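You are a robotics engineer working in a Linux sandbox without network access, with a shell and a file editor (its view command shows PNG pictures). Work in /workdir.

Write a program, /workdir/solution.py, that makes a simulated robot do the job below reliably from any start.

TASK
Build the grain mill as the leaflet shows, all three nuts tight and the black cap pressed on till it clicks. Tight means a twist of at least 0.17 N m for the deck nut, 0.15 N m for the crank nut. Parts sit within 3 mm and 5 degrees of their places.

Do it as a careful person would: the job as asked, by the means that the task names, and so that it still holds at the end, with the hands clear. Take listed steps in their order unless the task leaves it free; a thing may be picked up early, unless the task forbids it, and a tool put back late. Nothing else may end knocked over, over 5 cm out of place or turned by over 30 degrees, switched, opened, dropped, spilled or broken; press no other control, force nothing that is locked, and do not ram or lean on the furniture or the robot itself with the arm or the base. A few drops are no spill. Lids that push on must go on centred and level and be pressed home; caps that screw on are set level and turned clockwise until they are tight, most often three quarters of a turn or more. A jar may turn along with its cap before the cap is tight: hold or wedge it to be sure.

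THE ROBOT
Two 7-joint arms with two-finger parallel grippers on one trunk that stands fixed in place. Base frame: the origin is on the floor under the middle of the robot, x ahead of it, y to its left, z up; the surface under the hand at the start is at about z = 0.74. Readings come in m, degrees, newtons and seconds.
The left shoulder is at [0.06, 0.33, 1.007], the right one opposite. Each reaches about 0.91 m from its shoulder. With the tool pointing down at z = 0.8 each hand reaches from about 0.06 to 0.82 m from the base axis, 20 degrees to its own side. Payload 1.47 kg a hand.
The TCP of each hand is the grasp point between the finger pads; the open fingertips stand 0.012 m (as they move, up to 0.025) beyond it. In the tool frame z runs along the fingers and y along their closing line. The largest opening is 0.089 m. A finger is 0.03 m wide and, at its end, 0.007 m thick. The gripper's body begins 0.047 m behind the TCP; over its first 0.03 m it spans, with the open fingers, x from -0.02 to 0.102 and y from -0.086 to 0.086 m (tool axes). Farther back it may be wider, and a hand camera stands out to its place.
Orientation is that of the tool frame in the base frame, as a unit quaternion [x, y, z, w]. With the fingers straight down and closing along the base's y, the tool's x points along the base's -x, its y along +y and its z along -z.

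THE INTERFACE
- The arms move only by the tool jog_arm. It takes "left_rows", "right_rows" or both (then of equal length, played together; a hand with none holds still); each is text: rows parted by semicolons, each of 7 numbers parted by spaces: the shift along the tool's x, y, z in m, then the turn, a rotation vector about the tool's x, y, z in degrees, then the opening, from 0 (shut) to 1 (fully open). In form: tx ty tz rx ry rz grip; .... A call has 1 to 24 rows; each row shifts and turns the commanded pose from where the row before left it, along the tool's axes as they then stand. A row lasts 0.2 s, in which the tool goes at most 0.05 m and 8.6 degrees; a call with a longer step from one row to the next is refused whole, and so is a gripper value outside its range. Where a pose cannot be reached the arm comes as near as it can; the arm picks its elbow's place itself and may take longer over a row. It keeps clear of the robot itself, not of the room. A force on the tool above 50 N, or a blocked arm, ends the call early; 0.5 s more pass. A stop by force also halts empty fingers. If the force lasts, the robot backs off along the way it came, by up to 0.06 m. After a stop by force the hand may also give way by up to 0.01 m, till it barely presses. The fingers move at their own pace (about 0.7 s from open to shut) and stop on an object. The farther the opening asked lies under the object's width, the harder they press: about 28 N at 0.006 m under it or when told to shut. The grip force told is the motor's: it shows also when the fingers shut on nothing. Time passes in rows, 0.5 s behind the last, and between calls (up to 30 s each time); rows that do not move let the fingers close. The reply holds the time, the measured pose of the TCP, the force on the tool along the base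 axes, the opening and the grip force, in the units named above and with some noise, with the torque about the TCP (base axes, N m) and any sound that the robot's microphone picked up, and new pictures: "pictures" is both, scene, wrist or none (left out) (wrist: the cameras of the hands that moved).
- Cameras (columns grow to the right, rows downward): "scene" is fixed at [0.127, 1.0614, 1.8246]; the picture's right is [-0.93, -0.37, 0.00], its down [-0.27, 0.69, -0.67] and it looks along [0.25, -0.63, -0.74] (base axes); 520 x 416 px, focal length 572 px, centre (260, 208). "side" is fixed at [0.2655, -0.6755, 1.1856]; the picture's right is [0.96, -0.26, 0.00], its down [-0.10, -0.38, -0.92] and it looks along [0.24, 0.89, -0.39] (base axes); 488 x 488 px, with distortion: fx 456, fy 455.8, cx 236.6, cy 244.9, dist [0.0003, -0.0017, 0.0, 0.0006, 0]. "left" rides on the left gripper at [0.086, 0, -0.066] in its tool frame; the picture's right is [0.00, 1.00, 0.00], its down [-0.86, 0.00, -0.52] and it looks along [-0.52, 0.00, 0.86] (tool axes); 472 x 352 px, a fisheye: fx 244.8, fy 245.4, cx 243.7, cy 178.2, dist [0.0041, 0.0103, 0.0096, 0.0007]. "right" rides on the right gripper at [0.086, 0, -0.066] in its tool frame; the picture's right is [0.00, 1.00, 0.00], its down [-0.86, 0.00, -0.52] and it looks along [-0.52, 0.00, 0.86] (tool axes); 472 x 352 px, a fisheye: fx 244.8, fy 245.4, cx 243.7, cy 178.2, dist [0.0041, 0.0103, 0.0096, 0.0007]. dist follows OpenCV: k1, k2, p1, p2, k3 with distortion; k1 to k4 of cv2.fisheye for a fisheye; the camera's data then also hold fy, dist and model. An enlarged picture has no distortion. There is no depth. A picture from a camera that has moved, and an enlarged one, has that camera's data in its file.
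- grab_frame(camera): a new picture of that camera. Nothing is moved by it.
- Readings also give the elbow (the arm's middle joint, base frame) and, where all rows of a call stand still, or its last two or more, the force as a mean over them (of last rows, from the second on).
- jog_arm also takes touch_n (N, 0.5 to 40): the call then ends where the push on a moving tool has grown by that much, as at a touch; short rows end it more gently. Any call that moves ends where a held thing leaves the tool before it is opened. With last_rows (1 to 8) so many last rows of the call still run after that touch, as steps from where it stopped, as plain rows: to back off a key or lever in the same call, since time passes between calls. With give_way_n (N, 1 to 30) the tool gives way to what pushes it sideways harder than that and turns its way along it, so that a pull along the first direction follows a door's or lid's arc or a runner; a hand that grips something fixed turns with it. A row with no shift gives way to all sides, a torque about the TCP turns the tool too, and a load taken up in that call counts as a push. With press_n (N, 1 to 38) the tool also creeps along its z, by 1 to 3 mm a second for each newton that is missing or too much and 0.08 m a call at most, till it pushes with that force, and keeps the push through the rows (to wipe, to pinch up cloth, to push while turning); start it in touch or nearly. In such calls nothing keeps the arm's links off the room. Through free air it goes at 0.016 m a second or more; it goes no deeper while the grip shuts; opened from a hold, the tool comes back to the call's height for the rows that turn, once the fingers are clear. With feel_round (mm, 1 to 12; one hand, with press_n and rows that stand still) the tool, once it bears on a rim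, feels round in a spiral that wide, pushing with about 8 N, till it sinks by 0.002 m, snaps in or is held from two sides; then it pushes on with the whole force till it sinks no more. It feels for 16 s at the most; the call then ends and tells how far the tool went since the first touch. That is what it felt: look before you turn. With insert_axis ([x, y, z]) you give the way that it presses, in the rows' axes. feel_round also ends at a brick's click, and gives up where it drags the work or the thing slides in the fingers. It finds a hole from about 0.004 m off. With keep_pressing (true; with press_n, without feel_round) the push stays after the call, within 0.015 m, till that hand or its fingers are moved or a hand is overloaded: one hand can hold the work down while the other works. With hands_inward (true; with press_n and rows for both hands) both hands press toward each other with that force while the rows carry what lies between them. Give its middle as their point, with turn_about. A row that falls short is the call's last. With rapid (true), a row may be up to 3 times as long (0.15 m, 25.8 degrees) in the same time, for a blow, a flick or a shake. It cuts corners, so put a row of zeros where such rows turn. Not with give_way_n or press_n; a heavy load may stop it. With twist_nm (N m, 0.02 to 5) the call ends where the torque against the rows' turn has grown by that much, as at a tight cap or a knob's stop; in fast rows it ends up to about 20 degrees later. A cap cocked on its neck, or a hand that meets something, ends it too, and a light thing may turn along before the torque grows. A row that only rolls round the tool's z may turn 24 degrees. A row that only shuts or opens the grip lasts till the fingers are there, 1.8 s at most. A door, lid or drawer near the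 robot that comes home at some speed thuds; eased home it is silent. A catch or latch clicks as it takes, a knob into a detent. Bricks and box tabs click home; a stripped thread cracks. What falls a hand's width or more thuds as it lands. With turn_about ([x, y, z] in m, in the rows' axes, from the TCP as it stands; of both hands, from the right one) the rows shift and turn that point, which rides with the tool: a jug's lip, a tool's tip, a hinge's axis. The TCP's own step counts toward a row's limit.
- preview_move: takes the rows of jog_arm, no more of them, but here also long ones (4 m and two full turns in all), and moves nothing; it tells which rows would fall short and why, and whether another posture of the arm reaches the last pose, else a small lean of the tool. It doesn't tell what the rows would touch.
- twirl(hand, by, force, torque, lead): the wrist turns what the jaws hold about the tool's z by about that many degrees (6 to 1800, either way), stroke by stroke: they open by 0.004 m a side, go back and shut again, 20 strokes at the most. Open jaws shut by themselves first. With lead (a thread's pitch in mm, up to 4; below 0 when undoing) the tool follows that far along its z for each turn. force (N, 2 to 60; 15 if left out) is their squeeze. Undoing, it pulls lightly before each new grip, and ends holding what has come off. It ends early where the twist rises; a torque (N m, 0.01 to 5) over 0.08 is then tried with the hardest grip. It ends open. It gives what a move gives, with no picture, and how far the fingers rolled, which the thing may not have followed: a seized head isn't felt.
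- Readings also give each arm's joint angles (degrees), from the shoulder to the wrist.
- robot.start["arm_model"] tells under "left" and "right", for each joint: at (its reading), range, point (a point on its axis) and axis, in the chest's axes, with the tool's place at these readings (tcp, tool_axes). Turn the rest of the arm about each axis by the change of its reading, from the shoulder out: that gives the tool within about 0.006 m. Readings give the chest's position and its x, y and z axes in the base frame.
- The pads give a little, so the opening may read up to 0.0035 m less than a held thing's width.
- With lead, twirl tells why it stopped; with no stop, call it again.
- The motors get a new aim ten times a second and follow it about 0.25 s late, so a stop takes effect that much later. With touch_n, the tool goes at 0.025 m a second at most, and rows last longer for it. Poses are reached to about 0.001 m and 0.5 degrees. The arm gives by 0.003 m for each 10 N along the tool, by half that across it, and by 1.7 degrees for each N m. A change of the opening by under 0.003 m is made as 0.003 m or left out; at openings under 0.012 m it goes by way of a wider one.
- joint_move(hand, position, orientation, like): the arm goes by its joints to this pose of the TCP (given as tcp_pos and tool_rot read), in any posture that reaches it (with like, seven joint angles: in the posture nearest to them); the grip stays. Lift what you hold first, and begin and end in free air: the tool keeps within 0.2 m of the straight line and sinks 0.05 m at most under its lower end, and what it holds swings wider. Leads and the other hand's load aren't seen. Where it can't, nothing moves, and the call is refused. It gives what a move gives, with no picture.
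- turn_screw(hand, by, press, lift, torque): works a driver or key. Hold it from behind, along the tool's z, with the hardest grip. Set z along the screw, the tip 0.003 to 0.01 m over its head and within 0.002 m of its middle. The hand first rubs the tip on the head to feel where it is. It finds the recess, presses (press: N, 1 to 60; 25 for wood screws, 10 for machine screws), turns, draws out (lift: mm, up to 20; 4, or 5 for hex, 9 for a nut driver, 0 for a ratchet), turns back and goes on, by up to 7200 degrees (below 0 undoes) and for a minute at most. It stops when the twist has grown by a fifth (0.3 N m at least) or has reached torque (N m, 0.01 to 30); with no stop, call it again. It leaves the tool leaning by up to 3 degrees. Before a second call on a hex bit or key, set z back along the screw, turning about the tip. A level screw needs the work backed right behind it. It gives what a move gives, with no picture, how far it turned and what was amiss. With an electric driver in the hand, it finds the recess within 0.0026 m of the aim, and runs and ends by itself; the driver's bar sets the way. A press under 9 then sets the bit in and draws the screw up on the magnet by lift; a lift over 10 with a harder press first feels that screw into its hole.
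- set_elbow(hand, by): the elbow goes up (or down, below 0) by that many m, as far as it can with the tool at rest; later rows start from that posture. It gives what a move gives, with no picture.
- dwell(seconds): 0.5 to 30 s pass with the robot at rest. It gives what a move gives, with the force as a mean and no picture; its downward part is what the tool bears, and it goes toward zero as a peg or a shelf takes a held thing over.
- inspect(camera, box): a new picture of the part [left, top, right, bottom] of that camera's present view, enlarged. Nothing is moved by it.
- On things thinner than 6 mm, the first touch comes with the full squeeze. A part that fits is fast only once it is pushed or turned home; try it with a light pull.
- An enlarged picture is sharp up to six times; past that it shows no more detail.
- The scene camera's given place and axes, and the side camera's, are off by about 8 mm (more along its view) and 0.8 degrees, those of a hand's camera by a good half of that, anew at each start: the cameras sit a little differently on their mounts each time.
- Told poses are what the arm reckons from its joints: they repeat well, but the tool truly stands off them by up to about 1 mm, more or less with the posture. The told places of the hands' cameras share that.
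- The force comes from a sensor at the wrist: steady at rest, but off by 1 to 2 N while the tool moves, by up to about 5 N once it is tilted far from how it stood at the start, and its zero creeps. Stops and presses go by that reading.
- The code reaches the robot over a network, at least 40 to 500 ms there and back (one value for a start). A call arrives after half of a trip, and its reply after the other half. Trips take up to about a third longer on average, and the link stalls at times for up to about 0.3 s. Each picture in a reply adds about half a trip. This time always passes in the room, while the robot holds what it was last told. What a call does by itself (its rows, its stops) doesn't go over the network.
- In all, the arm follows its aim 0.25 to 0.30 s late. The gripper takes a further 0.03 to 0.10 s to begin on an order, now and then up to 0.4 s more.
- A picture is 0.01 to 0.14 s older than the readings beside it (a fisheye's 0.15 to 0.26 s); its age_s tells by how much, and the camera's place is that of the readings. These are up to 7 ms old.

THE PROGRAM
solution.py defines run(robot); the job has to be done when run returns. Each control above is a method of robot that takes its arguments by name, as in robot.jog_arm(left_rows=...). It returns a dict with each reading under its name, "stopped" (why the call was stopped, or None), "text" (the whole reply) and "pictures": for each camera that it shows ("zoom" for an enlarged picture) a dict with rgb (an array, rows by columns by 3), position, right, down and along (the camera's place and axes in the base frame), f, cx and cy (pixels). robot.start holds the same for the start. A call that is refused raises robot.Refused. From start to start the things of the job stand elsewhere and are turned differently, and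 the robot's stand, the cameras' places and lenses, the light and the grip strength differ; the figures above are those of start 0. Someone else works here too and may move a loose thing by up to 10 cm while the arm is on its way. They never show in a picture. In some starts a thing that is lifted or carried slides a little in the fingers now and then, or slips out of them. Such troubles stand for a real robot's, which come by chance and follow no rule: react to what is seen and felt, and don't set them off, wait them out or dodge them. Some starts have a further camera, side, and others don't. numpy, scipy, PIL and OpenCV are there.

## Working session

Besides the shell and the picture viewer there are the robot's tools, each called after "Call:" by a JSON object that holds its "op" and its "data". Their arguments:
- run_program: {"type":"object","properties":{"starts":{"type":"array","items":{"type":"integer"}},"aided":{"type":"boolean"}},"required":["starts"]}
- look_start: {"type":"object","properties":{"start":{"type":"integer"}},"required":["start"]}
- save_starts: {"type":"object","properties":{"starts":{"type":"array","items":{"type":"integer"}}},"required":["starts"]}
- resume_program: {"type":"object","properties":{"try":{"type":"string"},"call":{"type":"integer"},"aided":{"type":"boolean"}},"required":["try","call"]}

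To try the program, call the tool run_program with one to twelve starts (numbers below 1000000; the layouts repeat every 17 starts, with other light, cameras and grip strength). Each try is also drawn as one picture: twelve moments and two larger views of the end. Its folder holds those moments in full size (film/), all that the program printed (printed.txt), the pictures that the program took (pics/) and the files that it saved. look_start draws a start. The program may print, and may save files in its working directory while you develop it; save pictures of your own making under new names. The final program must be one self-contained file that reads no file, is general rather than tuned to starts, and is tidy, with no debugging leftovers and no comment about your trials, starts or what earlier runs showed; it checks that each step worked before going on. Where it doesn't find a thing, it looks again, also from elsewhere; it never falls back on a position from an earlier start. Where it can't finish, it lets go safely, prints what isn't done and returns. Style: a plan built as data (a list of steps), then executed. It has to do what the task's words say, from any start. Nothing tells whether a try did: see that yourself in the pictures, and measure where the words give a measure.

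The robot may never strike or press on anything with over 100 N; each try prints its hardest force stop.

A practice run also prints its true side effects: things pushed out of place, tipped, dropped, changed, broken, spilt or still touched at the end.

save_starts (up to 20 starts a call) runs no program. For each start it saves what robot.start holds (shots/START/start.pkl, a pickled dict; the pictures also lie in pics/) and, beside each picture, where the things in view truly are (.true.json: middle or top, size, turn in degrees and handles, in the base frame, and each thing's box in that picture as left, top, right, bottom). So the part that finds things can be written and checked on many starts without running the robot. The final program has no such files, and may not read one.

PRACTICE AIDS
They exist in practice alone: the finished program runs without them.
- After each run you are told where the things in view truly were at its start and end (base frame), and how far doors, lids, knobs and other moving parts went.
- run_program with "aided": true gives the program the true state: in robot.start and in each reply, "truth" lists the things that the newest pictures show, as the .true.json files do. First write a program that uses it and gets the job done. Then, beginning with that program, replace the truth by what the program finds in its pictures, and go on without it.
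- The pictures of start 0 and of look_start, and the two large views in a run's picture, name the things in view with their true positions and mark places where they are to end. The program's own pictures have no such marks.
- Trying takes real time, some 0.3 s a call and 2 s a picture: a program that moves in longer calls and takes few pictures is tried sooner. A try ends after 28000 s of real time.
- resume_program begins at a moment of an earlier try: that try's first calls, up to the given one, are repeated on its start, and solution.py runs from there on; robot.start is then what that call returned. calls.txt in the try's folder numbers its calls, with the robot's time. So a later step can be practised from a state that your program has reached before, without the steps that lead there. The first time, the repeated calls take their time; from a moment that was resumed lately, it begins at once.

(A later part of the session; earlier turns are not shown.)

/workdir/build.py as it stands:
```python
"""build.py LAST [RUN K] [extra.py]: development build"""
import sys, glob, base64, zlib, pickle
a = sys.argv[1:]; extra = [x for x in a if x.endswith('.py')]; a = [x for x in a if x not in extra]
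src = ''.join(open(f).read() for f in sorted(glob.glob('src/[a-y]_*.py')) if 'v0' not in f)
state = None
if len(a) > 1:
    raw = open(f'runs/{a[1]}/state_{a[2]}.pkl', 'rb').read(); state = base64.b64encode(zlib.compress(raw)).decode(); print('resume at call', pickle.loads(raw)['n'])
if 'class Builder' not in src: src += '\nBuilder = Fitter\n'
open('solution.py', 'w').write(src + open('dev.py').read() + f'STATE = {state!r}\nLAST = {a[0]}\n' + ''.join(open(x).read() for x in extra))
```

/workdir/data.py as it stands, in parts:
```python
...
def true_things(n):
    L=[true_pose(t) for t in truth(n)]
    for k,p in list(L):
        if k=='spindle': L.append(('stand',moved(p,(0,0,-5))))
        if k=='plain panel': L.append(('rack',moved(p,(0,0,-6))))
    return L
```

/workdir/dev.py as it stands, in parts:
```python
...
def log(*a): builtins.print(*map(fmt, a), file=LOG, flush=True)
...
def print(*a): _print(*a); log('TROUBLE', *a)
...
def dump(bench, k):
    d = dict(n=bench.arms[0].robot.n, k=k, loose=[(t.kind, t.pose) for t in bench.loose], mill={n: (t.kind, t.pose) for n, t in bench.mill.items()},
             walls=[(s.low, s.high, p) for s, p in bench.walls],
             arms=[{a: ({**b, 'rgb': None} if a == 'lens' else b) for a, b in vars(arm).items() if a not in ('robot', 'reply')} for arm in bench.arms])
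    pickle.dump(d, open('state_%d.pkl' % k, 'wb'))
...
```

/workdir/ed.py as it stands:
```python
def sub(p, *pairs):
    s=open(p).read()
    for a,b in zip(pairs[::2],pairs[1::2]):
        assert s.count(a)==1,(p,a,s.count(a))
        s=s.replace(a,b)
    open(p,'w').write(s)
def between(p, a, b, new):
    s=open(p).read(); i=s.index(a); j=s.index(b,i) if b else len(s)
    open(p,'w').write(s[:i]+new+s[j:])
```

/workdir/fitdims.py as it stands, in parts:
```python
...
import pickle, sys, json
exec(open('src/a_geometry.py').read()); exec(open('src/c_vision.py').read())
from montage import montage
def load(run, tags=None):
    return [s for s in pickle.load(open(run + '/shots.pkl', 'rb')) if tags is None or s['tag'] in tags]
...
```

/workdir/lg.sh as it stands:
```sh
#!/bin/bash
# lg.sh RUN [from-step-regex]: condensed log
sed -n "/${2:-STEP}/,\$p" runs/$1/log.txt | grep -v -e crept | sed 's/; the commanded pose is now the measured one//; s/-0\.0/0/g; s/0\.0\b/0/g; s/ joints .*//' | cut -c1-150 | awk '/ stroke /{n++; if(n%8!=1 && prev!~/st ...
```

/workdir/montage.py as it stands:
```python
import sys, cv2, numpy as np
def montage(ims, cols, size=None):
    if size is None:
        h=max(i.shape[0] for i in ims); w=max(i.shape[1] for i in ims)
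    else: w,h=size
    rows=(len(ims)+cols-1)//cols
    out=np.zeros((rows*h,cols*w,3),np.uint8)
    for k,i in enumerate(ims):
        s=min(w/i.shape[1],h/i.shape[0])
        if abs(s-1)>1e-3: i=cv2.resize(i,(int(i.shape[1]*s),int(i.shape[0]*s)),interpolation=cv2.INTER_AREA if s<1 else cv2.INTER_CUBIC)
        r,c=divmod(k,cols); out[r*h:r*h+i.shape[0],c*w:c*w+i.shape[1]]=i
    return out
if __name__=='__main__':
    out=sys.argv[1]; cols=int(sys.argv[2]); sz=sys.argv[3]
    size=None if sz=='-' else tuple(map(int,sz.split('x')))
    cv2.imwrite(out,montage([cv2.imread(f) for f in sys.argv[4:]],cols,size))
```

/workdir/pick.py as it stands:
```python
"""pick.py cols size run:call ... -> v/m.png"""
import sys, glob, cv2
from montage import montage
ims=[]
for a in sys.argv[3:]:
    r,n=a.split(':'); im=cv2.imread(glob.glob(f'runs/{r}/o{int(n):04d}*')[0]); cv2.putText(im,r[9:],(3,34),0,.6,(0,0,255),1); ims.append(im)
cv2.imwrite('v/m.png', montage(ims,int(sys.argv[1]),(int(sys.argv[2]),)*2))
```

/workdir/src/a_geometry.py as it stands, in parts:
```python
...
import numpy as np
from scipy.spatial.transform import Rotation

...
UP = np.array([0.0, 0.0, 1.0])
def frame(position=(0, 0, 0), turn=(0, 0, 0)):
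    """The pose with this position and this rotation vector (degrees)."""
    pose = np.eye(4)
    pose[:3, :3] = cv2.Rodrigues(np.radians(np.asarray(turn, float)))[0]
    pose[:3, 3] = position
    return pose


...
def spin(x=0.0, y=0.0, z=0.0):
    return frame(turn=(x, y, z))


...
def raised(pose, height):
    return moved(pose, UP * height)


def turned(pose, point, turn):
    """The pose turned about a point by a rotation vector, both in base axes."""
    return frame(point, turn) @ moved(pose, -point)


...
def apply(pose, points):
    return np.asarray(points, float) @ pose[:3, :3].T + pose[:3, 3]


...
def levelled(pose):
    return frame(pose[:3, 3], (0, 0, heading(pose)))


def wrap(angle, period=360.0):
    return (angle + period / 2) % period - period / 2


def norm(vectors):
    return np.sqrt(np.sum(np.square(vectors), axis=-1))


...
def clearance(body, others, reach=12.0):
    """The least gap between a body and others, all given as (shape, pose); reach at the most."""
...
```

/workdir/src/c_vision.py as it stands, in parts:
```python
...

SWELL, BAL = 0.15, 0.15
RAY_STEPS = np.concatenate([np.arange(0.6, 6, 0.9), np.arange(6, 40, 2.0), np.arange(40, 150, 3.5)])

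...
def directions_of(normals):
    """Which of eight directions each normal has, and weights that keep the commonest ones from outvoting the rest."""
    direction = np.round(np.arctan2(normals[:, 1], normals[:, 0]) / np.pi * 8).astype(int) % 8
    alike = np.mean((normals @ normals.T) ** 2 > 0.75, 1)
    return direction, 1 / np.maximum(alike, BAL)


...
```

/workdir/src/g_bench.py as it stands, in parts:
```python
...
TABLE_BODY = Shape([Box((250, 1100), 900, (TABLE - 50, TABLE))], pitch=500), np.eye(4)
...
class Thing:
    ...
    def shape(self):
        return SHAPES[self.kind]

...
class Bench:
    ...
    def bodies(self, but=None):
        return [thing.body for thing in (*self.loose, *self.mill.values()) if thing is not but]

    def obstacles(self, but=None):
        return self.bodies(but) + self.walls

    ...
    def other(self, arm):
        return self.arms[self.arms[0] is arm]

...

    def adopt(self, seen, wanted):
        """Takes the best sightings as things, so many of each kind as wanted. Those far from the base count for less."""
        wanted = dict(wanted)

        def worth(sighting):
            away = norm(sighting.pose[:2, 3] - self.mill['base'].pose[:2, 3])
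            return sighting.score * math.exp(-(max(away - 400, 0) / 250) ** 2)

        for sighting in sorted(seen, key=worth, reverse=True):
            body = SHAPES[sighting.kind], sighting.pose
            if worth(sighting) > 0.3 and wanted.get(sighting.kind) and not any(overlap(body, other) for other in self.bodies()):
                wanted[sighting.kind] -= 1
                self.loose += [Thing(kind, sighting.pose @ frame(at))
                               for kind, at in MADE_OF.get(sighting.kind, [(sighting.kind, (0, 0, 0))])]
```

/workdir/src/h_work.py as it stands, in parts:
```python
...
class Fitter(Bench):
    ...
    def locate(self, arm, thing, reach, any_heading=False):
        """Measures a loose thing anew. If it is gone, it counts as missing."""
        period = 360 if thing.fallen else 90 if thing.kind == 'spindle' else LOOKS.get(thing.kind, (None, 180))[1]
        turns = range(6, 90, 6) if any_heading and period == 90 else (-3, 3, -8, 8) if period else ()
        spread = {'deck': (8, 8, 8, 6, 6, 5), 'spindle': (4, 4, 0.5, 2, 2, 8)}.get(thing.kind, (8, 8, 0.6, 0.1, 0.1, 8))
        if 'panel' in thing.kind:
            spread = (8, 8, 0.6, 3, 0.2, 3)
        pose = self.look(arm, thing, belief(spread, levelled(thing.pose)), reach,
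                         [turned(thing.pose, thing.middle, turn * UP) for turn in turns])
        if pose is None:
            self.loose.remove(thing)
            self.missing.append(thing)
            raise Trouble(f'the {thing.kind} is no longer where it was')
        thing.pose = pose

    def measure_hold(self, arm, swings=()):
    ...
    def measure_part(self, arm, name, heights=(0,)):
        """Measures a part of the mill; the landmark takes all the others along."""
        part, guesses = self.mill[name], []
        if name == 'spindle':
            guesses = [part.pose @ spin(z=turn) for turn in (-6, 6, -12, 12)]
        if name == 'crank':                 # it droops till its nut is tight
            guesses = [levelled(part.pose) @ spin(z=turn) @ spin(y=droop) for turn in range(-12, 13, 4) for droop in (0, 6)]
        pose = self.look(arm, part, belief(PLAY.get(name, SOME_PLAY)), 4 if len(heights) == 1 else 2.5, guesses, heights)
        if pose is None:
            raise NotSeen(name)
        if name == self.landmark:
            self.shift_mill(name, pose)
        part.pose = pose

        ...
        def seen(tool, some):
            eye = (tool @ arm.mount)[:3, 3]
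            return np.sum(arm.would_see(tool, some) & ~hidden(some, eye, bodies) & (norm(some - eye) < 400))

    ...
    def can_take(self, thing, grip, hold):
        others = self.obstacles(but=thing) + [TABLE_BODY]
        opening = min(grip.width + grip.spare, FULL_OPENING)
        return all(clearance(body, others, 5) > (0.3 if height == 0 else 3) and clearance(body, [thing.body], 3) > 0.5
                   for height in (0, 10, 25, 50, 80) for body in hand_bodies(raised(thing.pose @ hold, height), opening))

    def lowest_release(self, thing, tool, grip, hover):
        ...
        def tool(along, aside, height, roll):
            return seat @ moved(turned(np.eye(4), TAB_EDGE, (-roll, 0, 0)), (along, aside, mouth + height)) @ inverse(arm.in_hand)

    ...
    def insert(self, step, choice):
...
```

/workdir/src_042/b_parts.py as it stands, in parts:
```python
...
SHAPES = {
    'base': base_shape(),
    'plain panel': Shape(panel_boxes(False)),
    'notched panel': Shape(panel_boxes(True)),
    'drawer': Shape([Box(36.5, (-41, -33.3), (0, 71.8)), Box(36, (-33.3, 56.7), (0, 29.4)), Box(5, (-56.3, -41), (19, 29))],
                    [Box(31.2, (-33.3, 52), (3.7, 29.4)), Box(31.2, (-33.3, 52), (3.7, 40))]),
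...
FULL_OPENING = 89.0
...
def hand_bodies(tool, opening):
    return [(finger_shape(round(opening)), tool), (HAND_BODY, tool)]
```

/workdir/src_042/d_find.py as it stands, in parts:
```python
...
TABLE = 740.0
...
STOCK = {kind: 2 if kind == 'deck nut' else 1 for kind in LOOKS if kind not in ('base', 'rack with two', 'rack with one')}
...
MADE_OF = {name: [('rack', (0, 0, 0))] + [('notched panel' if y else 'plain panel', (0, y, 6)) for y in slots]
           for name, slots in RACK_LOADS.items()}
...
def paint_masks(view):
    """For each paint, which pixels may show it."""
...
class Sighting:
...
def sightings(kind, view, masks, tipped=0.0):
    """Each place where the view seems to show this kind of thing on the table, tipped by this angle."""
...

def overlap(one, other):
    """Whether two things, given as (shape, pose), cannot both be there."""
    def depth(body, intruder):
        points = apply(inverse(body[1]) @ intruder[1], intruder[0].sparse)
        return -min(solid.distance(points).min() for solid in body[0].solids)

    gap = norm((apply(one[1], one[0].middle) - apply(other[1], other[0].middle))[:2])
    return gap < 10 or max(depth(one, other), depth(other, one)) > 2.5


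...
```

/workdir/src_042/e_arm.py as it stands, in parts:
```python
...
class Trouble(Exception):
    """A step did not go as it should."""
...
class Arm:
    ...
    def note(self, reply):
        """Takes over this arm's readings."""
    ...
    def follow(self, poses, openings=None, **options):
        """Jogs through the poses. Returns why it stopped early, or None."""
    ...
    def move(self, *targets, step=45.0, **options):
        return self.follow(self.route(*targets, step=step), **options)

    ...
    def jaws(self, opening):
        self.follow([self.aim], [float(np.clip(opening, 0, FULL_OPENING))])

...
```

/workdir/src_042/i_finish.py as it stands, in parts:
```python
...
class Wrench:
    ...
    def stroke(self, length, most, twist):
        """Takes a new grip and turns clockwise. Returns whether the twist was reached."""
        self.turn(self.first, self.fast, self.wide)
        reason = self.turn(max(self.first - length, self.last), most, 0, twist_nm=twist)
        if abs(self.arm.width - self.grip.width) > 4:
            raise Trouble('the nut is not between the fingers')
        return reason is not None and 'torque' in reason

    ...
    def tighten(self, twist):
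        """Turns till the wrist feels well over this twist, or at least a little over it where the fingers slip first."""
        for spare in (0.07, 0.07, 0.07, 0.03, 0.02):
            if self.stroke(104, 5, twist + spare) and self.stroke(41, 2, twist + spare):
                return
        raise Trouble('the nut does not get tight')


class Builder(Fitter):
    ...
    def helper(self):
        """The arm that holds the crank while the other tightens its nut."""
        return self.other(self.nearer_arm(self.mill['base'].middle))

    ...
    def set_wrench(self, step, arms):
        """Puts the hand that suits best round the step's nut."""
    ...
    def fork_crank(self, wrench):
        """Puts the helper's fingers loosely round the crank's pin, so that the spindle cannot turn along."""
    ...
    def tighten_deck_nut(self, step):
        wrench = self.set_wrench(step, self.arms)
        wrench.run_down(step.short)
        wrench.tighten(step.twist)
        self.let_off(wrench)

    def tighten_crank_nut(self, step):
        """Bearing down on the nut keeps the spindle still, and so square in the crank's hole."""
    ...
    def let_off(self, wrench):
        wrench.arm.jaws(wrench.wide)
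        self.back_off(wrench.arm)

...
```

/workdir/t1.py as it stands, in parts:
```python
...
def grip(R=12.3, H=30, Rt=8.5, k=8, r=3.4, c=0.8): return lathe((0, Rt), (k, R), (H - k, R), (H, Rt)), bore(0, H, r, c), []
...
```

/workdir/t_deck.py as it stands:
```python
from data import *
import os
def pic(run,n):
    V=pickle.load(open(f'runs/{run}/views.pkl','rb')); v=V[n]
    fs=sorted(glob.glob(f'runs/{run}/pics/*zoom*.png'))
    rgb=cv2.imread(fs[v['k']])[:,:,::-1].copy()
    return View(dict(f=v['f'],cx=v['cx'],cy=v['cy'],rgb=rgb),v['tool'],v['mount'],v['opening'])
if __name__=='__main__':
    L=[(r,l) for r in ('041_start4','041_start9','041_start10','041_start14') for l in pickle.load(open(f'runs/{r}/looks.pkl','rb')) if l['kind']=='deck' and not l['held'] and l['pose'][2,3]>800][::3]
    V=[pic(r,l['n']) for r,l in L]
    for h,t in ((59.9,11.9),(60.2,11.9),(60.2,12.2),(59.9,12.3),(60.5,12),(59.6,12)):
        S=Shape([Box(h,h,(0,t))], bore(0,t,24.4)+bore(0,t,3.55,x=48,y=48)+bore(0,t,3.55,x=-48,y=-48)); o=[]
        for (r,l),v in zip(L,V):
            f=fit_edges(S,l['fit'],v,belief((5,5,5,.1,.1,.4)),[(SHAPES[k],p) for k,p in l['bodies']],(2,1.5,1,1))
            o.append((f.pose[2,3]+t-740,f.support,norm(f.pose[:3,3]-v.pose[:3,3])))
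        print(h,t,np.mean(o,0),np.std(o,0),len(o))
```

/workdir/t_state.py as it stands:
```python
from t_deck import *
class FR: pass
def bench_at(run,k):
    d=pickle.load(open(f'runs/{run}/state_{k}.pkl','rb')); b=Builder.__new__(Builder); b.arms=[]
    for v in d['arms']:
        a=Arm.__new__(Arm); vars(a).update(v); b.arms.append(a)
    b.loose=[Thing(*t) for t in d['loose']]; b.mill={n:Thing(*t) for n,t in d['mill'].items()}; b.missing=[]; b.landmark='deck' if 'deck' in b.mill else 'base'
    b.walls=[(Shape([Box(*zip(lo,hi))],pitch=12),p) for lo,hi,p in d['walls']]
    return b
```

View /workdir/v/m.png

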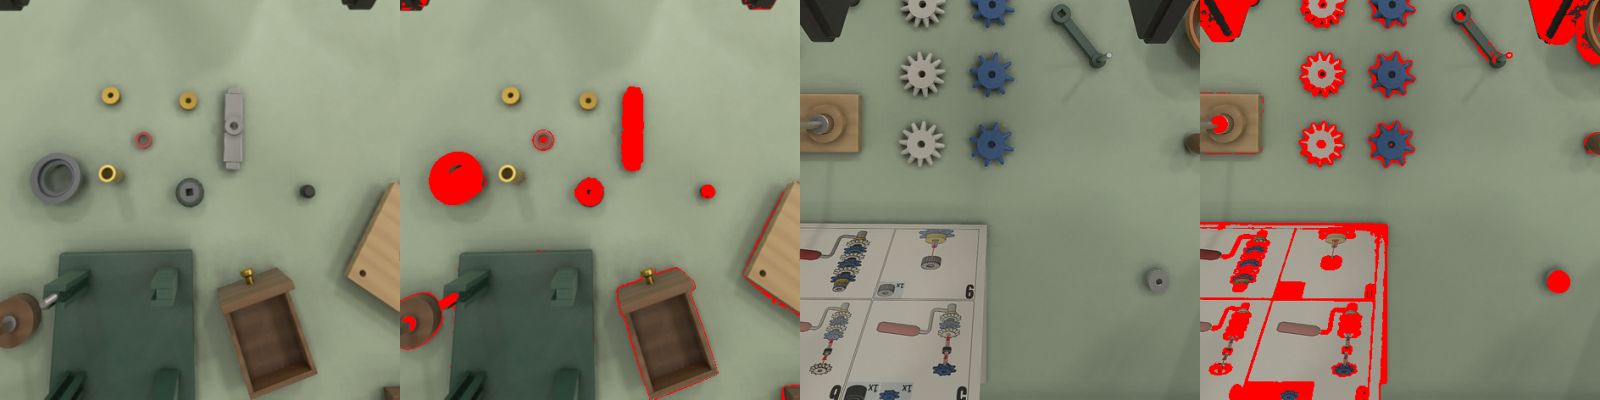

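```bash
cd /workdir && cat > t_sight.py <<'E'
# cache all survey sightings of a run
from t_state import *
for n in sys.argv[2:]:
    r=f'{sys.argv[1]}_start{n}'; V=pickle.load(open(f'runs/{r}/views.pkl','rb')); ns=sorted(V); b=bench_at(r,0); seen=[]
    for i,k in enumerate(ns[:8]):
        v=pic(r,k); v.pose=v.tool@b.arms[i//4].mount; m=paint_masks(v)
        seen+=[(s.kind,s.pose,s.score) for kind in STOCK for s in sightings(kind,v,m)]
    pickle.dump(seen,open(f'runs/{r}/seen.pkl','wb'))
E
(timeout 570 python t_sight.py 042 11 0 1 2 5 7 & timeout 570 python t_sight.py 042 8 12 13 14 15 16; wait); cat > t_x.py <<'E'
from t_state import *
# for each true small thing: best right score, best rival score at the same spot; best false score of its kind elsewhere
for f in sorted(glob.glob(f'runs/{sys.argv[1]}_start*/seen.pkl')):
    n=int(f.split('start')[1].split('/')[0]); seen=pickle.load(open(f,'rb')); out=[]
    spots=[]
    for k,p,s in sorted(seen,key=lambda e:-e[2]):
        m=apply(p,SHAPES[k].middle)[:2]
        sp=next((x for x in spots if norm(x[0]-m)<12),None)
        if sp is None: spots.append((m,{k:s}))
        else: sp[1].setdefault(k,s)
    for m,d in spots:
        v=list(d.items())
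        if len(v)>1 and v[0][1]>.45 and v[1][1]>v[0][1]-.2: out.append('%s:'%m.round().astype(int).tolist()+'/'.join('%s %.2f'%e for e in v[:2]))
    print(n,*out,sep=' | ')
E
python t_x.py 042
```

```text
0 | [490, -509]:cap 0.56/crank nut 0.42
1 | [492, -615]:cap 0.53/crank nut 0.42 | [673, 363]:full rack 0.49/drawer 0.44
11 | [490, 194]:cone burr 0.74/crank nut 0.73 | [491, -557]:cap 0.50/crank nut 0.48
12 | [456, -104]:deck nut 0.89/sleeve 0.69 | [506, -156]:sleeve 0.77/deck nut 0.64 | [693, 353]:full rack 0.57/drawer 0.39
13 | [559, -121]:cone burr 0.76/crank nut 0.65 | [489, -509]:cap 0.65/crank nut 0.46 | [494, -567]:cap 0.51/crank nut 0.42
14 | [491, -508]:cap 0.54/crank nut 0.50 | [496, -571]:crank nut 0.49/cap 0.39
15
16 | [448, -5]:deck nut 0.84/sleeve 0.65 | [496, -139]:sleeve 0.77/deck nut 0.69 | [690, 299]:full rack 0.52/drawer 0.48
2
5 | [444, 224]:deck nut 0.80/sleeve 0.61 | [720, 347]:full rack 0.49/drawer 0.37
7 | [740, 372]:full rack 0.60/drawer 0.45
8 | [700, 205]:deck nut 0.85/sleeve 0.70 | [707, 367]:full rack 0.59/drawer 0.50
```

```bash
cd /workdir && cat > /tmp/e.py <<'E'
import sys; sys.path.insert(0,'/workdir')
from ed import *
between('src/g_bench.py','''    def adopt(self, seen, wanted):''',None,'''    def adopt(self, seen, wanted):
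        """Takes the best sightings as things, so many of each kind as wanted. Those far from the base count for less."""
        wanted = dict(wanted)

        def worth(sighting):
            away = norm(sighting.pose[:2, 3] - self.mill['base'].pose[:2, 3])
            return sighting.score * math.exp(-(max(away - 400, 0) / 250) ** 2) - 0.3

        seen = sorted((sighting for sighting in seen if worth(sighting) > 0), key=worth, reverse=True)
        for sighting in sorted(best_together(seen, wanted, worth), key=worth, reverse=True) + seen:
            body = SHAPES[sighting.kind], sighting.pose
            if wanted.get(sighting.kind) and not any(overlap(body, other) for other in self.bodies()):
                wanted[sighting.kind] -= 1
                self.loose += [Thing(kind, above_table(*body) @ frame(at))
                               for kind, at in MADE_OF.get(sighting.kind, [(sighting.kind, (0, 0, 0))])]
''')
sub('src/d_find.py','''def overlap(one, other):''','''def best_together(seen, wanted, worth):
    """Settles look-alikes: one sighting a spot, of the kinds wanted, with the most worth in all. The best come first in seen."""
    spots = {}
    for sighting in seen:
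        middle = apply(sighting.pose, SHAPES[sighting.kind].middle)[:2]
        spot = next((spot for spot in spots if norm(middle - spot) < 12), tuple(middle))
        spots.setdefault(spot, {}).setdefault(sighting.kind, sighting)
    table = [[spot.get(kind) for spot in spots.values()] for kind, count in wanted.items() for _ in range(count)]
    pairs = linear_sum_assignment([[worth(entry) ** 2 if entry else 0 for entry in row] for row in table], maximize=True)
    return [table[row][column] for row, column in zip(*pairs) if table[row][column]]


def above_table(shape, pose):
    """The pose, raised if the shape would reach into the table."""
    return raised(pose, max(TABLE - apply(pose, shape.sparse)[:, 2].min(), 0))


def overlap(one, other):''')
sub('src/a_geometry.py','''from scipy.spatial''','''from scipy.optimize import linear_sum_assignment
from scipy.spatial''')
sub('src/h_work.py','''            raise Trouble(f'the {thing.kind} is no longer where it was')
        thing.pose = pose
''','''            raise Trouble(f'the {thing.kind} is no longer where it was')
        thing.pose = pose
''','''        others = self.obstacles(but=thing) + [TABLE_BODY]
        opening = min(grip.width + grip.spare, FULL_OPENING)
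        return all(clearance(body, others, 5) > (0.3 if height == 0 else 3) and clearance(body, [thing.body], 3) > 0.5
                   for height in (0, 10, 25, 50, 80) for body in hand_bodies(raised(thing.pose @ hold, height), opening))
''','''        others, pose = self.obstacles(but=thing) + [TABLE_BODY], above_table(*thing.body)
        opening = min(grip.width + grip.spare, FULL_OPENING)
        return all(clearance(body, others, 5) > (0.3 if height == 0 else 3) and clearance(body, [(thing.shape, pose)], 3) > 0.5
                   for height in (0, 10, 25, 50, 80) for body in hand_bodies(raised(pose @ hold, height), opening))
''')
sub('src/g_bench.py','''above_table(*body) @ frame(at))''','''sighting.pose @ frame(at))''')
sub('src/c_vision.py','''SWELL, BAL = 0.15, 0.15
''','''SWELL = 0.15    # how much fatter or thinner a thing may look all round
''','np.maximum(alike, BAL)','np.maximum(alike, 0.15)')
E
python /tmp/e.py; cat > t_x.py <<'E'
from t_state import *
for f in sorted(glob.glob(f'runs/{sys.argv[1]}_start*/seen.pkl')):
    r=f.split('/')[1]; b=bench_at(r,0); n=int(r.split('start')[1]); b.loose=[]; b.adopt([Sighting(*e) for e in pickle.load(open(f,'rb'))],STOCK)
    T=true_things(n%17); bad=[(k,p[:2,3].round().tolist()) for k,p in T if k!='base' and not any(t.kind==k and norm((t.pose-p)[:2,3])<6 for t in b.loose)]
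    print(n,len(b.loose),bad,[(t.kind,t.pose[:2,3].round().astype(int).tolist()) for t in b.loose if t.kind in('cap','crank nut')])
b.adopt([],{'cap':1})
E
python t_x.py 042; ./lg.sh 042_start5 "STEP 16" | head -60 | cut -c1-110
```

```text
0 20 [] [('cap', [456, 408]), ('crank nut', [533, 263])]
1 20 [] [('crank nut', [556, -260]), ('cap', [428, -183])]
11 20 [] [('cap', [489, 336]), ('crank nut', [832, -185])]
12 20 [] [('crank nut', [544, -105]), ('cap', [427, -176])]
13 20 [] [('crank nut', [436, 221]), ('cap', [434, 163])]
14 20 [] [('crank nut', [487, 116]), ('cap', [461, 245])]
15 20 [] [('cap', [527, 61]), ('crank nut', [680, -233])]
16 20 [] [('cap', [532, 122]), ('crank nut', [504, -28])]
2 19 [] [('crank nut', [466, -317]), ('cap', [690, 74])]
5 20 [] [('crank nut', [670, -146]), ('cap', [683, 182])]
7 20 [] [('crank nut', [383, -116]), ('cap', [519, -189])]
8 19 [] [('crank nut', [576, 169]), ('cap', [615, -215])]
STEP 16 crank grip #720 cpu 88
  #726 look r crank grip sup 0.63 len 210 d [1.3 -0.2 0.2 0 0 -0.1]
  choose right w 25 lean 0 bearing 15 slide 0 at <471.8 -89.8 740.1|-0.1 0>
  #729 look r crank grip sup 0.66 len 232 d [0.7 -0.3 0.3 0 0 0.4]
  #730 settle n 1 was [-0.7 0.3 -0.3 0.2 0 -0.4] is [0.2 -0.2 -0.4 0.2 0 0]
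  #732 jaws 15.0 -> 24.8 F [0.3 1.6 0.9]
  #735 look r crank grip* sup 0.63 len 233 d [0 -0.4 -0.3 -0.2 0.1 0]
  #738 look r deck sup 0.72 len 442 d [-0.4 0.4 0.9 0 0.2 -0.3]
  #739 look r crank sup 0.59 len 398 d [0.5 -3.6 -0.5 -1.5 -1.1 -7.0]
  #742 look r crank grip* sup 0.62 len 236 d [0 0 0 -0.1 -0.1 0]
  #745 settle n 2 was [-0.3 -0.3 -0.2 -0.5 -0.2 0.1] is [-0.5 0.5 0.2 0 0.1 0.1]
  #746 lower to -6.00 at [0.4 0 41.5] F [0.5 0.9 1.2] True
  #747 lower to -6.00 at [0.1 -0.4 41.2] F [0.4 1.5 0.5] True
  #750 look r crank grip* sup 0.62 len 236 d [0 -0.1 0 -0.3 -0.3 0]
  #751 lower to -6.00 at [0.4 1.1 41.4] F [0.6 1.6 1.1] True
  #752 lower to -6.00 at [-0.2 0.4 41.1] F [0.6 1.7 1.0] True
  #753 lower to -6.00 at [-0.3 -0.2 41.1] F [0.3 1.3 0.8] True
  #754 lower to -6.00 at [0.3 0.8 41.2] F [0.2 1.1 0.9] True
  #755 lower to -6.00 at [-1.4 0.1 40.9] F [0.8 1.2 1.1] True
  #756 lower to -6.00 at [1.1 0.1 41.2] F [0.8 1.5 1.5] True
  #758 look r crank grip* sup 0.63 len 232 d [0 0 0.1 -0.2 0 0]
  #759 lower to -6.00 at [-1.0 0.9 41.2] F [0.6 1.6 0.9] True
  #760 lower to -6.00 at [0.1 -0.8 41.3] F [0.6 0.9 0.6] True
  #761 lower to -6.00 at [0.1 1.4 41.3] F [0 1.5 0.9] True
  #762 lower to -6.00 at [-0.7 0.7 40.9] F [0.5 1.5 -0.3] True
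  #763 lower to -6.00 at [0 -0.8 40.8] F [0.5 1.1 1.0] True
  #764 lower to -6.00 at [0.6 1.4 39.8] F [0.7 1.0 -0.3] True
  #766 look r crank grip* sup 0.46 len 207 d [3.3 1.5 2.2 5.3 -11.1 -0.6]
  #767 lower to -6.00 at [-0.5 -2.1 -0.1] F [0.1 -2.6 7.7] False
  #768 jaws 31.8 -> 32.0 F [0.7 1.1 -0.1]
  #772 look r deck sup 0.59 len 402 d [0.3 0.4 1.1 0.1 0.1 -0.4]
  #773 look r crank grip sup 0.15 len 214 d [1.1 1.7 -0.2 0 0.3 0.1]
  #776 look r deck sup 0.66 len 511 d [-0.3 0 0.7 0 0 0.3]
  #777 look r crank grip sup 0.10 len 214 d [1.4 -3.6 -0.3 0.5 0.3 0.2]
  #780 look r deck sup 0.66 len 438 d [-0.2 -0.1 0.7 0 0.3 0]
  #781 look r crank grip sup 0.11 len 208 d [1.4 3.1 -0.1 -0.2 -0.1 -0.1]
TROUBLE fit the crank grip: the crank grip is not where it should be
SEARCH crank grip
RELAY crank grip
  #793 look l crank grip sup 0.63 len 240 d [1.7 -1.8 -0.5 0 0 -0.4]
  choose left w 25 lean 62 bearing -161 slide 0 at <531.8 -201.6 752.1|-161.1 90>
  #796 look l crank grip sup 0.63 len 207 d [-0.1 0.3 0.2 0 0 0]
  #798 settle n 2 was [-0.5 -0.5 0 -0.1 0.1 0.3] is [-0.4 0.5 0.1 -0.2 -0.4 0.3]
  #800 jaws 15.0 -> 24.8 F [0.7 1.1 -0.1]
  #803 look l crank grip* sup 0.66 len 201 d [-0.3 0.2 0 0 0 0]
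SETDOWN crank grip <429.6 -0.4 740.3|45.0 2.0>
  #807 look l crank grip* sup 0.67 len 201 d [0 0 -0.1 0 0.1 0]
  #808 settle n 1 was [0.3 -0.1 -0.3 -0.4 0.3 -0.2] is [0.2 0 -0.3 0.1 0.1 0.3]
  #810 jaws 31.8 -> 32.0 F [0.3 0 -0.3]
  #817 look r crank grip sup 0.65 len 208 d [-0.1 0.4 0 0 0 -0.6]
  choose right w 25 lean 0 bearing 44 slide 0 at <429.9 0.4 740|44.4 0>
  #820 look r crank grip sup 0.67 len 231 d [0.4 0.1 0.4 0 0 -0.3]
  #822 settle n 2 was [-1.0 0 -0.2 -0.2 0.1 0.6] is [-0.7 0.1 0.8 -0.4 -0.2 0.1]
  #824 jaws 15.0 -> 24.8 F [0.6 1.6 0.2]
  #827 look r crank grip* sup 0.64 len 232 d [-0.5 0.5 -0.4 -0.3 -0.3 0]
  #830 look r deck sup 0.74 len 448 d [0.7 -0.2 0.8 0 0 0]
  #831 look r crank sup 0.63 len 422 d [-0.4 0.3 -0.6 -2.3 2.3 11.7]
  #834 look r crank grip* sup 0.62 len 232 d [-0.1 0 0 -0.1 0.1 0]
  #836 settle n 1 was [0.6 0 0 0.1 0.4 0.1] is [-0.3 0.2 -0.5 -0.1 0 0.1]
  #837 lower to -6.00 at [-0.1 -0.2 -0.5] F [0.2 1.3 1.0] True
```

```bash
cd /workdir && ./lg.sh 042_start5 "STEP 15" | sed '/STEP 16/,$d' | grep -e look -e YAWS -e CHECK | cut -c1-110; ls runs/042_start5/o07[0-4]*; python pick.py 4 400 042_start5:718 042_start5:739 042_start5:831 042_start5:777
```

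```text
  #645 look r crank nut sup 0.60 len 295 d [1.1 0.3 0.7 0 0 0]
  #648 look r crank nut sup 0.63 len 265 d [0.4 -0.2 0.3 0 0 0]
  #654 look r crank nut* sup 0.63 len 261 d [-0.3 0 -0.3 -0.1 0.1 0]
  #657 look r deck sup 0.66 len 409 d [0 -0.1 0.3 0 0 0]
  #658 look r spindle sup 0.56 len 102 d [0 0.1 -0.1 -0.3 0.6 -0.7]
  #661 look r crank nut* sup 0.62 len 261 d [0 0 0 0 0.1 0]
  #670 look r deck sup 0.66 len 417 d [0.3 0.3 0.7 0 0.2 -0.2]
  #671 look r crank nut sup 0.62 len 282 d [-1.6 -0.9 4.2 0.2 -0.5 0]
  CHECKED crank nut <1.0 -1.6 4.2|0 0.5>
  #676 look l deck sup 0.57 len 435 d [1.0 -0.4 0.9 0.1 0 0.5]
  #677 look l crank nut sup 0.61 len 279 d [0.3 0 -0.1 -0.2 -0.3 0]
  #678 look l crank sup 0.62 len 472 d [-0.3 0.2 -1.4 -0.8 -1.1 0.3]
  YAWS forked square spindle 178.0 cone burr 178.0 copper hopper 90 mill crank -91.0
  YAWS tight square spindle 167.0 cone burr 166.0 copper hopper 93.0 mill crank -97.0
  #719 look l deck sup 0.71 len 465 d [0 -0.3 0.4 0 0 0.1]
  #720 look l crank nut sup 0.55 len 264 d [0.8 -2.4 -0.4 0.1 0 0]
  CHECKED crank nut <3.4 -0.4 -0.4|0 0.8>
runs/042_start5/o0719_deck.jpg
runs/042_start5/o0720_crank_nut.jpg
runs/042_start5/o0726_crank_grip.jpg
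runs/042_start5/o0729_crank_grip.jpg
runs/042_start5/o0735_crank_grip.jpg
runs/042_start5/o0738_deck.jpg
runs/042_start5/o0739_crank.jpg
runs/042_start5/o0742_crank_grip.jpgTraceback (most recent call last):
  File "/workdir/pick.py", line 6, in <module>
    r,n=a.split(':'); im=cv2.imread(glob.glob(f'runs/{r}/o{int(n):04d}*')[0]); cv2.putText(im,r[9:],(3,34),0,.6,(0,0,255),1); ims.append(im)
                                    ~~~~~~~~~~~~~~~~~~~~~~~~~~~~~~~~~~~~~^^^
IndexError: list index out of range
```

View /workdir/v/m.png

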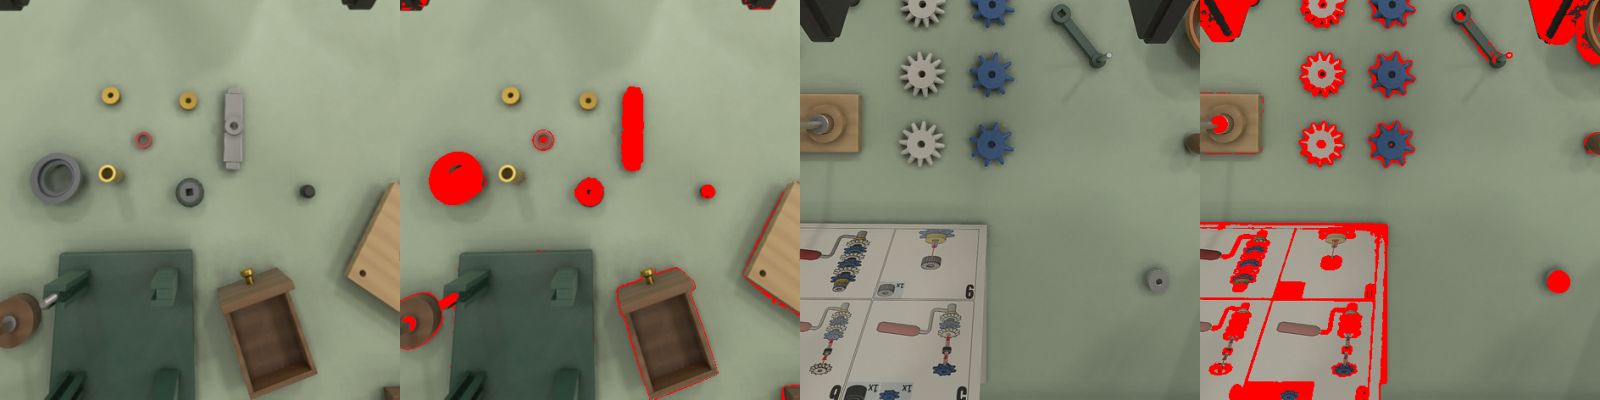

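```bash
cd /workdir && python pick.py 4 400 042_start5:720 042_start5:739 042_start5:831 042_start5:777; for s in 0 2 8 12 13 15 16; do echo == $s; sed -n '/YAWS tight/,$p' runs/042_start$s/log.txt | grep -e 'look . crank sup' -e CHECKED | cut -c1-80; done
```

```text
== 0
  CHECKED crank nut <0.4 0.5 -0.4|0.0 0.6>
  #721 look l crank sup 0.61 len 416 d [1.6 -1.5 -0.3 -5.1 -1.1 -4.5]
  CHECKED crank grip <0.1 -0.6 -0.3|0.1 0.7>
  #749 look l crank sup 0.61 len 331 d [-1.5 0.0 -0.2 0.5 0.3 0.4]
  CHECKED cap <-0.2 -0.8 0.3|0.0 0.2>
  CHECKED cap <1.3 0.5 -0.0|0.0 0.3>
  #780 look l crank sup 0.66 len 235 d [-0.2 -1.1 -0.2 1.4 0.1 0.2]
== 2
  CHECKED crank nut <-1.5 -0.7 -0.4|0.0 0.5>
  #738 look r crank sup 0.65 len 440 d [-1.0 1.6 -0.3 5.4 -1.4 -3.8]
  CHECKED crank grip <0.6 -0.6 -0.4|-0.2 0.7>
  #771 look l crank sup 0.63 len 334 d [0.7 -0.2 -0.4 -0.7 0.5 0.1]
  CHECKED cap <0.4 1.1 0.4|-0.0 0.2>
  CHECKED cap <0.5 -1.2 -0.0|-0.0 0.4>
  #803 look l crank sup 0.65 len 255 d [0.3 -0.3 0.2 -0.4 0.1 -1.4]
  #812 look l crank sup 0.59 len 228 d [0.3 -2.8 0.3 2.5 -0.6 -3.7]
  #818 look l crank sup 0.64 len 233 d [0.4 0.2 0.1 -0.3 -0.3 0.2]
== 8
  CHECKED crank nut <0.2 0.1 -0.5|-0.0 0.5>
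  #791 look r crank sup 0.62 len 437 d [-0.1 -1.6 -1.3 -4.5 -0.5 -2.4]
  CHECKED crank grip <0.5 1.4 -0.1|-0.0 0.4>
  #817 look r crank sup 0.60 len 309 d [-0.6 -0.7 -0.4 0.4 -0.2 1.1]
  CHECKED cap <0.8 -1.2 0.5|0.0 0.3>
  CHECKED cap <1.1 -0.6 0.2|0.0 0.5>
  #848 look r crank sup 0.62 len 243 d [0.1 -0.5 0.2 0.3 -0.1 0.8]
  #856 look r crank sup 0.59 len 184 d [-0.0 -0.0 0.3 0.1 0.5 -0.1]
== 12
  CHECKED crank nut <0.8 0.7 -0.4|0.0 0.5>
  #727 look r crank sup 0.63 len 429 d [0.6 -1.4 -0.8 -5.0 1.5 -3.8]
  CHECKED crank grip <0.2 0.7 0.2|-0.0 0.2>
  #757 look r crank sup 0.62 len 305 d [-0.6 -0.2 -0.3 0.2 -0.3 0.5]
  CHECKED cap <1.0 -1.4 0.5|0.0 0.3>
  CHECKED cap <1.5 1.5 -0.0|0.0 0.3>
  #788 look r crank sup 0.66 len 236 d [0.1 -0.9 0.2 0.6 0.2 1.2]
  #798 look r crank sup 0.62 len 184 d [-0.1 0.2 0.1 -0.7 1.3 -0.4]
== 13
  CHECKED crank nut <0.0 1.2 -0.4|0.0 0.6>
  #703 look l crank sup 0.58 len 381 d [1.3 -2.1 -0.8 -5.4 2.0 -8.0]
  CHECKED crank grip <0.8 0.7 -0.7|0.0 1.2>
  #730 look l crank sup 0.57 len 343 d [-1.0 -0.4 -0.5 1.3 0.2 0.7]
  CHECKED cap <0.5 1.4 3.5|0.0 0.1>
  CHECKED cap <0.2 0.6 0.2|0.0 0.2>
  #761 look l crank sup 0.58 len 250 d [0.2 -0.3 -0.1 -0.1 -1.8 0.9]
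  #769 look l crank sup 0.60 len 260 d [-0.3 -0.2 -0.2 0.2 2.3 1.1]
== 15
  CHECKED crank nut <1.0 -0.0 -0.4|-0.0 0.5>
  #707 look l crank sup 0.62 len 366 d [0.1 -1.8 -0.4 -4.6 0.6 -5.3]
  CHECKED crank grip <0.5 0.1 -0.0|0.0 0.5>
  #740 look r crank sup 0.60 len 306 d [-0.4 0.0 -0.1 0.6 0.2 0.1]
  CHECKED cap <0.4 -0.5 0.2|0.0 0.2>
  CHECKED cap <-0.1 -0.4 0.1|0.0 0.2>
  #773 look l crank sup 0.60 len 241 d [0.1 -0.2 -0.0 0.3 -1.7 0.7]
  #783 look l crank sup 0.62 len 246 d [0.2 0.3 -0.2 0.0 -2.9 -0.1]
== 16
  CHECKED crank nut <0.2 1.0 -0.4|0.0 0.5>
  #732 look r crank sup 0.64 len 450 d [1.4 -0.9 -0.9 -4.8 2.1 -2.8]
  CHECKED crank grip <0.8 0.9 -0.1|0.0 0.5>
  #763 look l crank sup 0.56 len 310 d [-1.0 -0.9 0.2 0.5 -0.3 0.8]
  CHECKED cap <-0.1 -1.0 0.4|-0.0 0.1>
  CHECKED cap <0.9 0.0 -0.0|-0.0 0.3>
  #796 look r crank sup 0.67 len 246 d [0.0 -0.2 0.3 0.9 -0.0 0.7]
  #806 look r crank sup 0.57 len 205 d [0.3 0.5 0.1 -0.6 0.5 -0.3]
```

View /workdir/v/m.png

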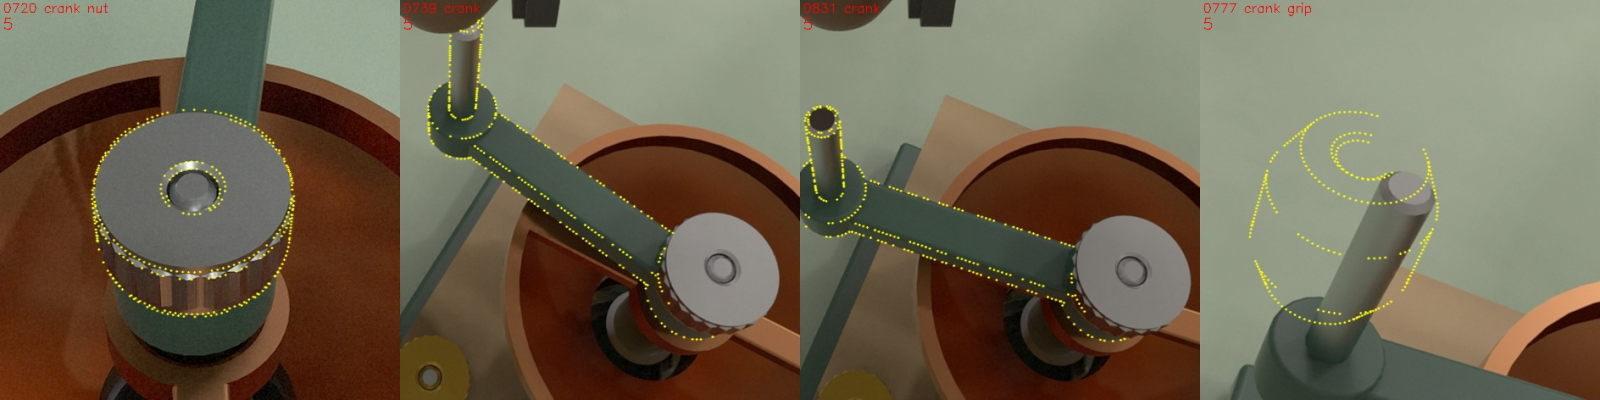

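```bash
cd /workdir && cat > /tmp/e.py <<'E'
import sys; sys.path.insert(0,'/workdir')
from ed import *
sub('src/h_work.py','''        if name == 'crank':                 # it droops till its nut is tight
            guesses = [levelled(part.pose) @ spin(z=turn) @ spin(y=droop) for turn in range(-12, 13, 4) for droop in (0, 6)]
''','''        if name == 'crank':                 # it droops when it is let go
            guesses = [turned(part.pose, part.pose[:3, 3], turn * UP) @ spin(y=droop)
                       for turn in range(-12, 13, 4) for droop in ((0,) if 'crank nut' in self.mill else (0, 6))]
''')
sub('src/i_finish.py','''        self.let_off(wrench)
        self.helper.jaws(36)
''','''        self.mill['crank'].pose = levelled(self.mill['crank'].pose)
        self.let_off(wrench)
        self.helper.jaws(36)
''')
E
python /tmp/e.py; sed -n '/STEP 15/,/STEP 16/p' runs/042_start12/log.txt | grep -e stroke -e jaws -e stopped | sed 's/ joints .*//; s/-0\.0/0/g' | cut -c1-120 | tail -32; for s in 0 2 5 8 12 13 15 16; do grep -h 'STEP 15' runs/042_start$s/log.txt; done
```

```text
  #644 jaws 15.4 -> 26.0 F [-1.0 0.1 -1.0]
  #657 jaws 33.0 -> 32.8 F [-1.1 0.2 -1.0]
  #673 jaws 12.0 -> 11.5 F [1.1 0.0 0.7]
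  #676 stroke 16 b -167 F [-1.3 0.6 1.6] T [5.0 -19.0 2.0] w 25.50 j7 -126.00
  #678 stroke 16 b -167 F [-1.7 0.4 1.7] T [4.0 -11.0 2.0] w 26.00 j7 -125.70
  #680 stroke 16 b -167 F [-1.7 0.2 2.3] T [4.0 -9.0 1.0] w 25.50 j7 -125.80
  #682 stroke 16 b -167 F [-1.4 0.1 2.2] T [1.0 -13.0 2.0] w 24.80 j7 -125.60
  #684 stroke 16 b -167 F [-1.0 -0.2 1.8] T [7.0 -22.0 3.0] w 25.50 j7 -126.10
  #686 stroke 16 b -168 F [-1.6 0.4 2.5] T [7.0 -14.0 2.0] w 26.00 j7 -126.40
  #688 stroke 16 b -168 F [-1.7 0.2 2.1] T [6.0 -13.0 1.0] w 25.50 j7 -126.00
   #690 jog_arm stopped in row 15 (left hand): the torque grew by the amount asked; the commanded pose is now the measur
  #690 stroke 16 b -117 F [-2.0 -0.1 -0.2] T [2.0 -23.0 -6.0] w 24.80 j7 -78.30
   #692 jog_arm stopped in row 7 (left hand): the torque grew by the amount asked; the commanded pose is now the measure
  #692 stroke 24 b 107 F [-1.4 0.0 -0.8] T [-1.0 -18.0 0.0] w 26.00 j7 132.10
   #694 jog_arm stopped in row 11 (left hand): the torque grew by the amount asked; the commanded pose is now the measur
  #694 stroke 24 b 78 F [-1.3 0.0 -0.4] T [-1.0 -21.0 3.0] w 26.00 j7 104.30
   #696 jog_arm stopped in row 22 (left hand): the torque grew by the amount asked; the commanded pose is now the measur
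  #696 stroke 24 b 79 F [-1.9 0.2 0.3] T [2.0 -22.0 0.0] w 24.80 j7 106.30
  #697 jaws 35.4 -> 34.8 F [-1.3 0.1 -1.1]
  #699 jaws 36.0 -> 35.5 F [1.3 -0.1 0.6]
STEP 15 crank nut #628 cpu 79
STEP 15 crank nut #645 cpu 77
STEP 15 crank nut #642 cpu 83
STEP 15 crank nut #696 cpu 88
STEP 15 crank nut #636 cpu 84
STEP 15 crank nut #610 cpu 74
STEP 15 crank nut #611 cpu 79
STEP 15 crank nut #636 cpu 81
```

```bash
cd /workdir && cat > x1.py <<'E'

def tw(s, tag):
    r = s.arms[0].robot; T = {t['name']: t for t in r.grab_frame(camera='scene')['truth']}
    h = s.helper; w = s.other(h); h.note(r.dwell(seconds=0.5)); 
    log('  TW', tag, 'sp', T['square spindle']['yaw'], 'cr', T['mill crank']['yaw'], 'twist %.0f' % wrap(T['mill crank']['yaw'] - T['square spindle']['yaw'], 90), 'crz', T['mill crank']['centre'][2] * 1000, 'hop', T['copper hopper']['yaw'], 'helper z %.1f' % h.pose[2, 3], h.force, 'Tz', w.torque[2] * 100)
def tighten_crank_nut(self, step):
    w = self.set_wrench(step, [self.other(self.helper)]); h = self.helper
    self.fork_crank(w); tw(self, 'forked'); home = h.aim
    def down():
        for _ in range(12):
            hit = w.stroke(360, w.fast, 0.1); tw(self, 'run %s' % hit)
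            if hit: break
    def back(angle, most=None):
        while angle > 0:
            a = min(angle, w.span); w.turn(w.first - a, w.fast, w.wide); w.turn(w.first, most or w.fast, 0); angle -= a
    def load(n):
        h.aim = h.pose
        h.follow([h.aim] * 10, press_n=n, insert_axis=[float(v) for v in h.pose[:3, :3].T @ -UP], keep_pressing=True)
    try:
        h.move(raised(h.aim, -16), step=1.5, touch_n=1.5); tw(self, 'touched')
        load(3); tw(self, 'loaded')
        down(); w.tighten(step.twist); tw(self, 'B tight')
    except Trouble as e: log('B failed', e)
    h.aim = h.pose; h.move(home); tw(self, 'unloaded')
    back(250); tw(self, 'backed 250')
    down(); tw(self, 'A snug')
    for k in range(5): back(25, 4); tw(self, 'back %d' % (25 * k + 25))
    for k in range(3): w.stroke(6, 3, 0.3); tw(self, 'fwd %d' % (6 * k + 6))
    back(40, 4); tw(self, 'back 40')
    w.stroke(11, 3, 0.3); tw(self, 'fwd 11')
    h.move(raised(h.aim, -16), step=1.5, touch_n=1.5); tw(self, 'touched'); h.move(raised(h.aim, -2), step=1); tw(self, 'loaded')
    w.tighten(step.twist); tw(self, 'C tight')
    h.move(home); tw(self, 'unloaded')
    raise SystemError
Builder.tighten_crank_nut = tighten_crank_nut
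E
python build.py 15 042_start13 15 x1.py
```

```text
resume at call 610
```

Call:
{"op": "resume_program", "data": {"try": "runs/042_start13", "call": 610, "aided": true}}

```text
start 13: the program ran to its end; ended at 999 s after 0 calls; force stops 0; side effects: none; picture: runs/043_start13/film.png
truly, at the start (base frame, m): mill base middle [0.663, 0.154, 0.798], turned -89.0 degrees; notched side panel middle [0.731, 0.444, 0.783], turned -97.0 degrees; plain back panel middle [0.767, 0.44, 0.783], turned -97.0 degrees; notched side panel middle [0.803, 0.436, 0.783], turned -97.0 degrees; meal drawer middle [0.631, 0.331, 0.776], turned -39.0 degrees; spindle bridge middle [0.812, 0.562, 0.75], turned -116.0 degrees; square spindle middle [0.636, -0.046, 0.806], turned -93.0 degrees; gap ring middle [0.445, -0.081, 0.743], turned -5.0 degrees; cone burr middle [0.56, -0.121, 0.75], turned -113.0 degrees; bearing sleeve middle [0.501, 0.024, 0.765], turned 171.0 degrees; mill deck middle [0.482, 0.571, 0.752], turned -134.0 degrees; ring burr middle [0.558, -0.191, 0.753], turned 6.0 degrees; copper hopper middle [0.778, -0.155, 0.762], turned -115.0 degrees; mill crank middle [0.382, -0.121, 0.766], turned -104.0 degrees; crank grip middle [0.473, 0.341, 0.755], turned -78.0 degrees; deck nut middle [0.545, 0.181, 0.746], turned -102.0 degrees
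truly, at the end (base frame, m): mill base middle [0.663, 0.154, 0.798], turned -89.0 degrees; notched side panel middle [0.662, 0.202, 0.795], turned -179.0 degrees; plain back panel middle [0.711, 0.154, 0.795], turned 91.0 degrees; notched side panel middle [0.664, 0.106, 0.795], turned -179.0 degrees; meal drawer middle [0.65, 0.154, 0.794], turned -90.0 degrees; spindle bridge middle [0.663, 0.154, 0.803], turned 91.0 degrees; square spindle middle [0.663, 0.154, 0.857], turned -92.0 degrees; gap ring middle [0.663, 0.155, 0.82], turned 38.0 degrees; cone burr middle [0.663, 0.154, 0.834], turned -94.0 degrees; bearing sleeve middle [0.663, 0.154, 0.87], turned -159.0 degrees; mill deck middle [0.663, 0.153, 0.839], turned 91.0 degrees; ring burr middle [0.664, 0.153, 0.84], turned -24.0 degrees; copper hopper middle [0.664, 0.154, 0.869], turned -89.0 degrees; mill crank middle [0.66, 0.117, 0.918], turned -94.0 degrees; crank grip middle [0.473, 0.341, 0.755], turned -78.0 degrees; deck nut middle [0.712, 0.107, 0.851], turned -173.0 degrees
```

```bash
cd /workdir; tail -12 runs/043_start13/log.txt | cut -c1-200; cat runs/043_start13/printed.txt; tail -3 runs/043_start13/calls.txt | cut -c1-200
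```

```text
END #610
608 998.8 s dwell
609 998.9 s inspect
610 999.1 s inspect
```

```bash
cd /workdir && python build.py 16 042_start13 15 x1.py
```

```text
resume at call 610
```

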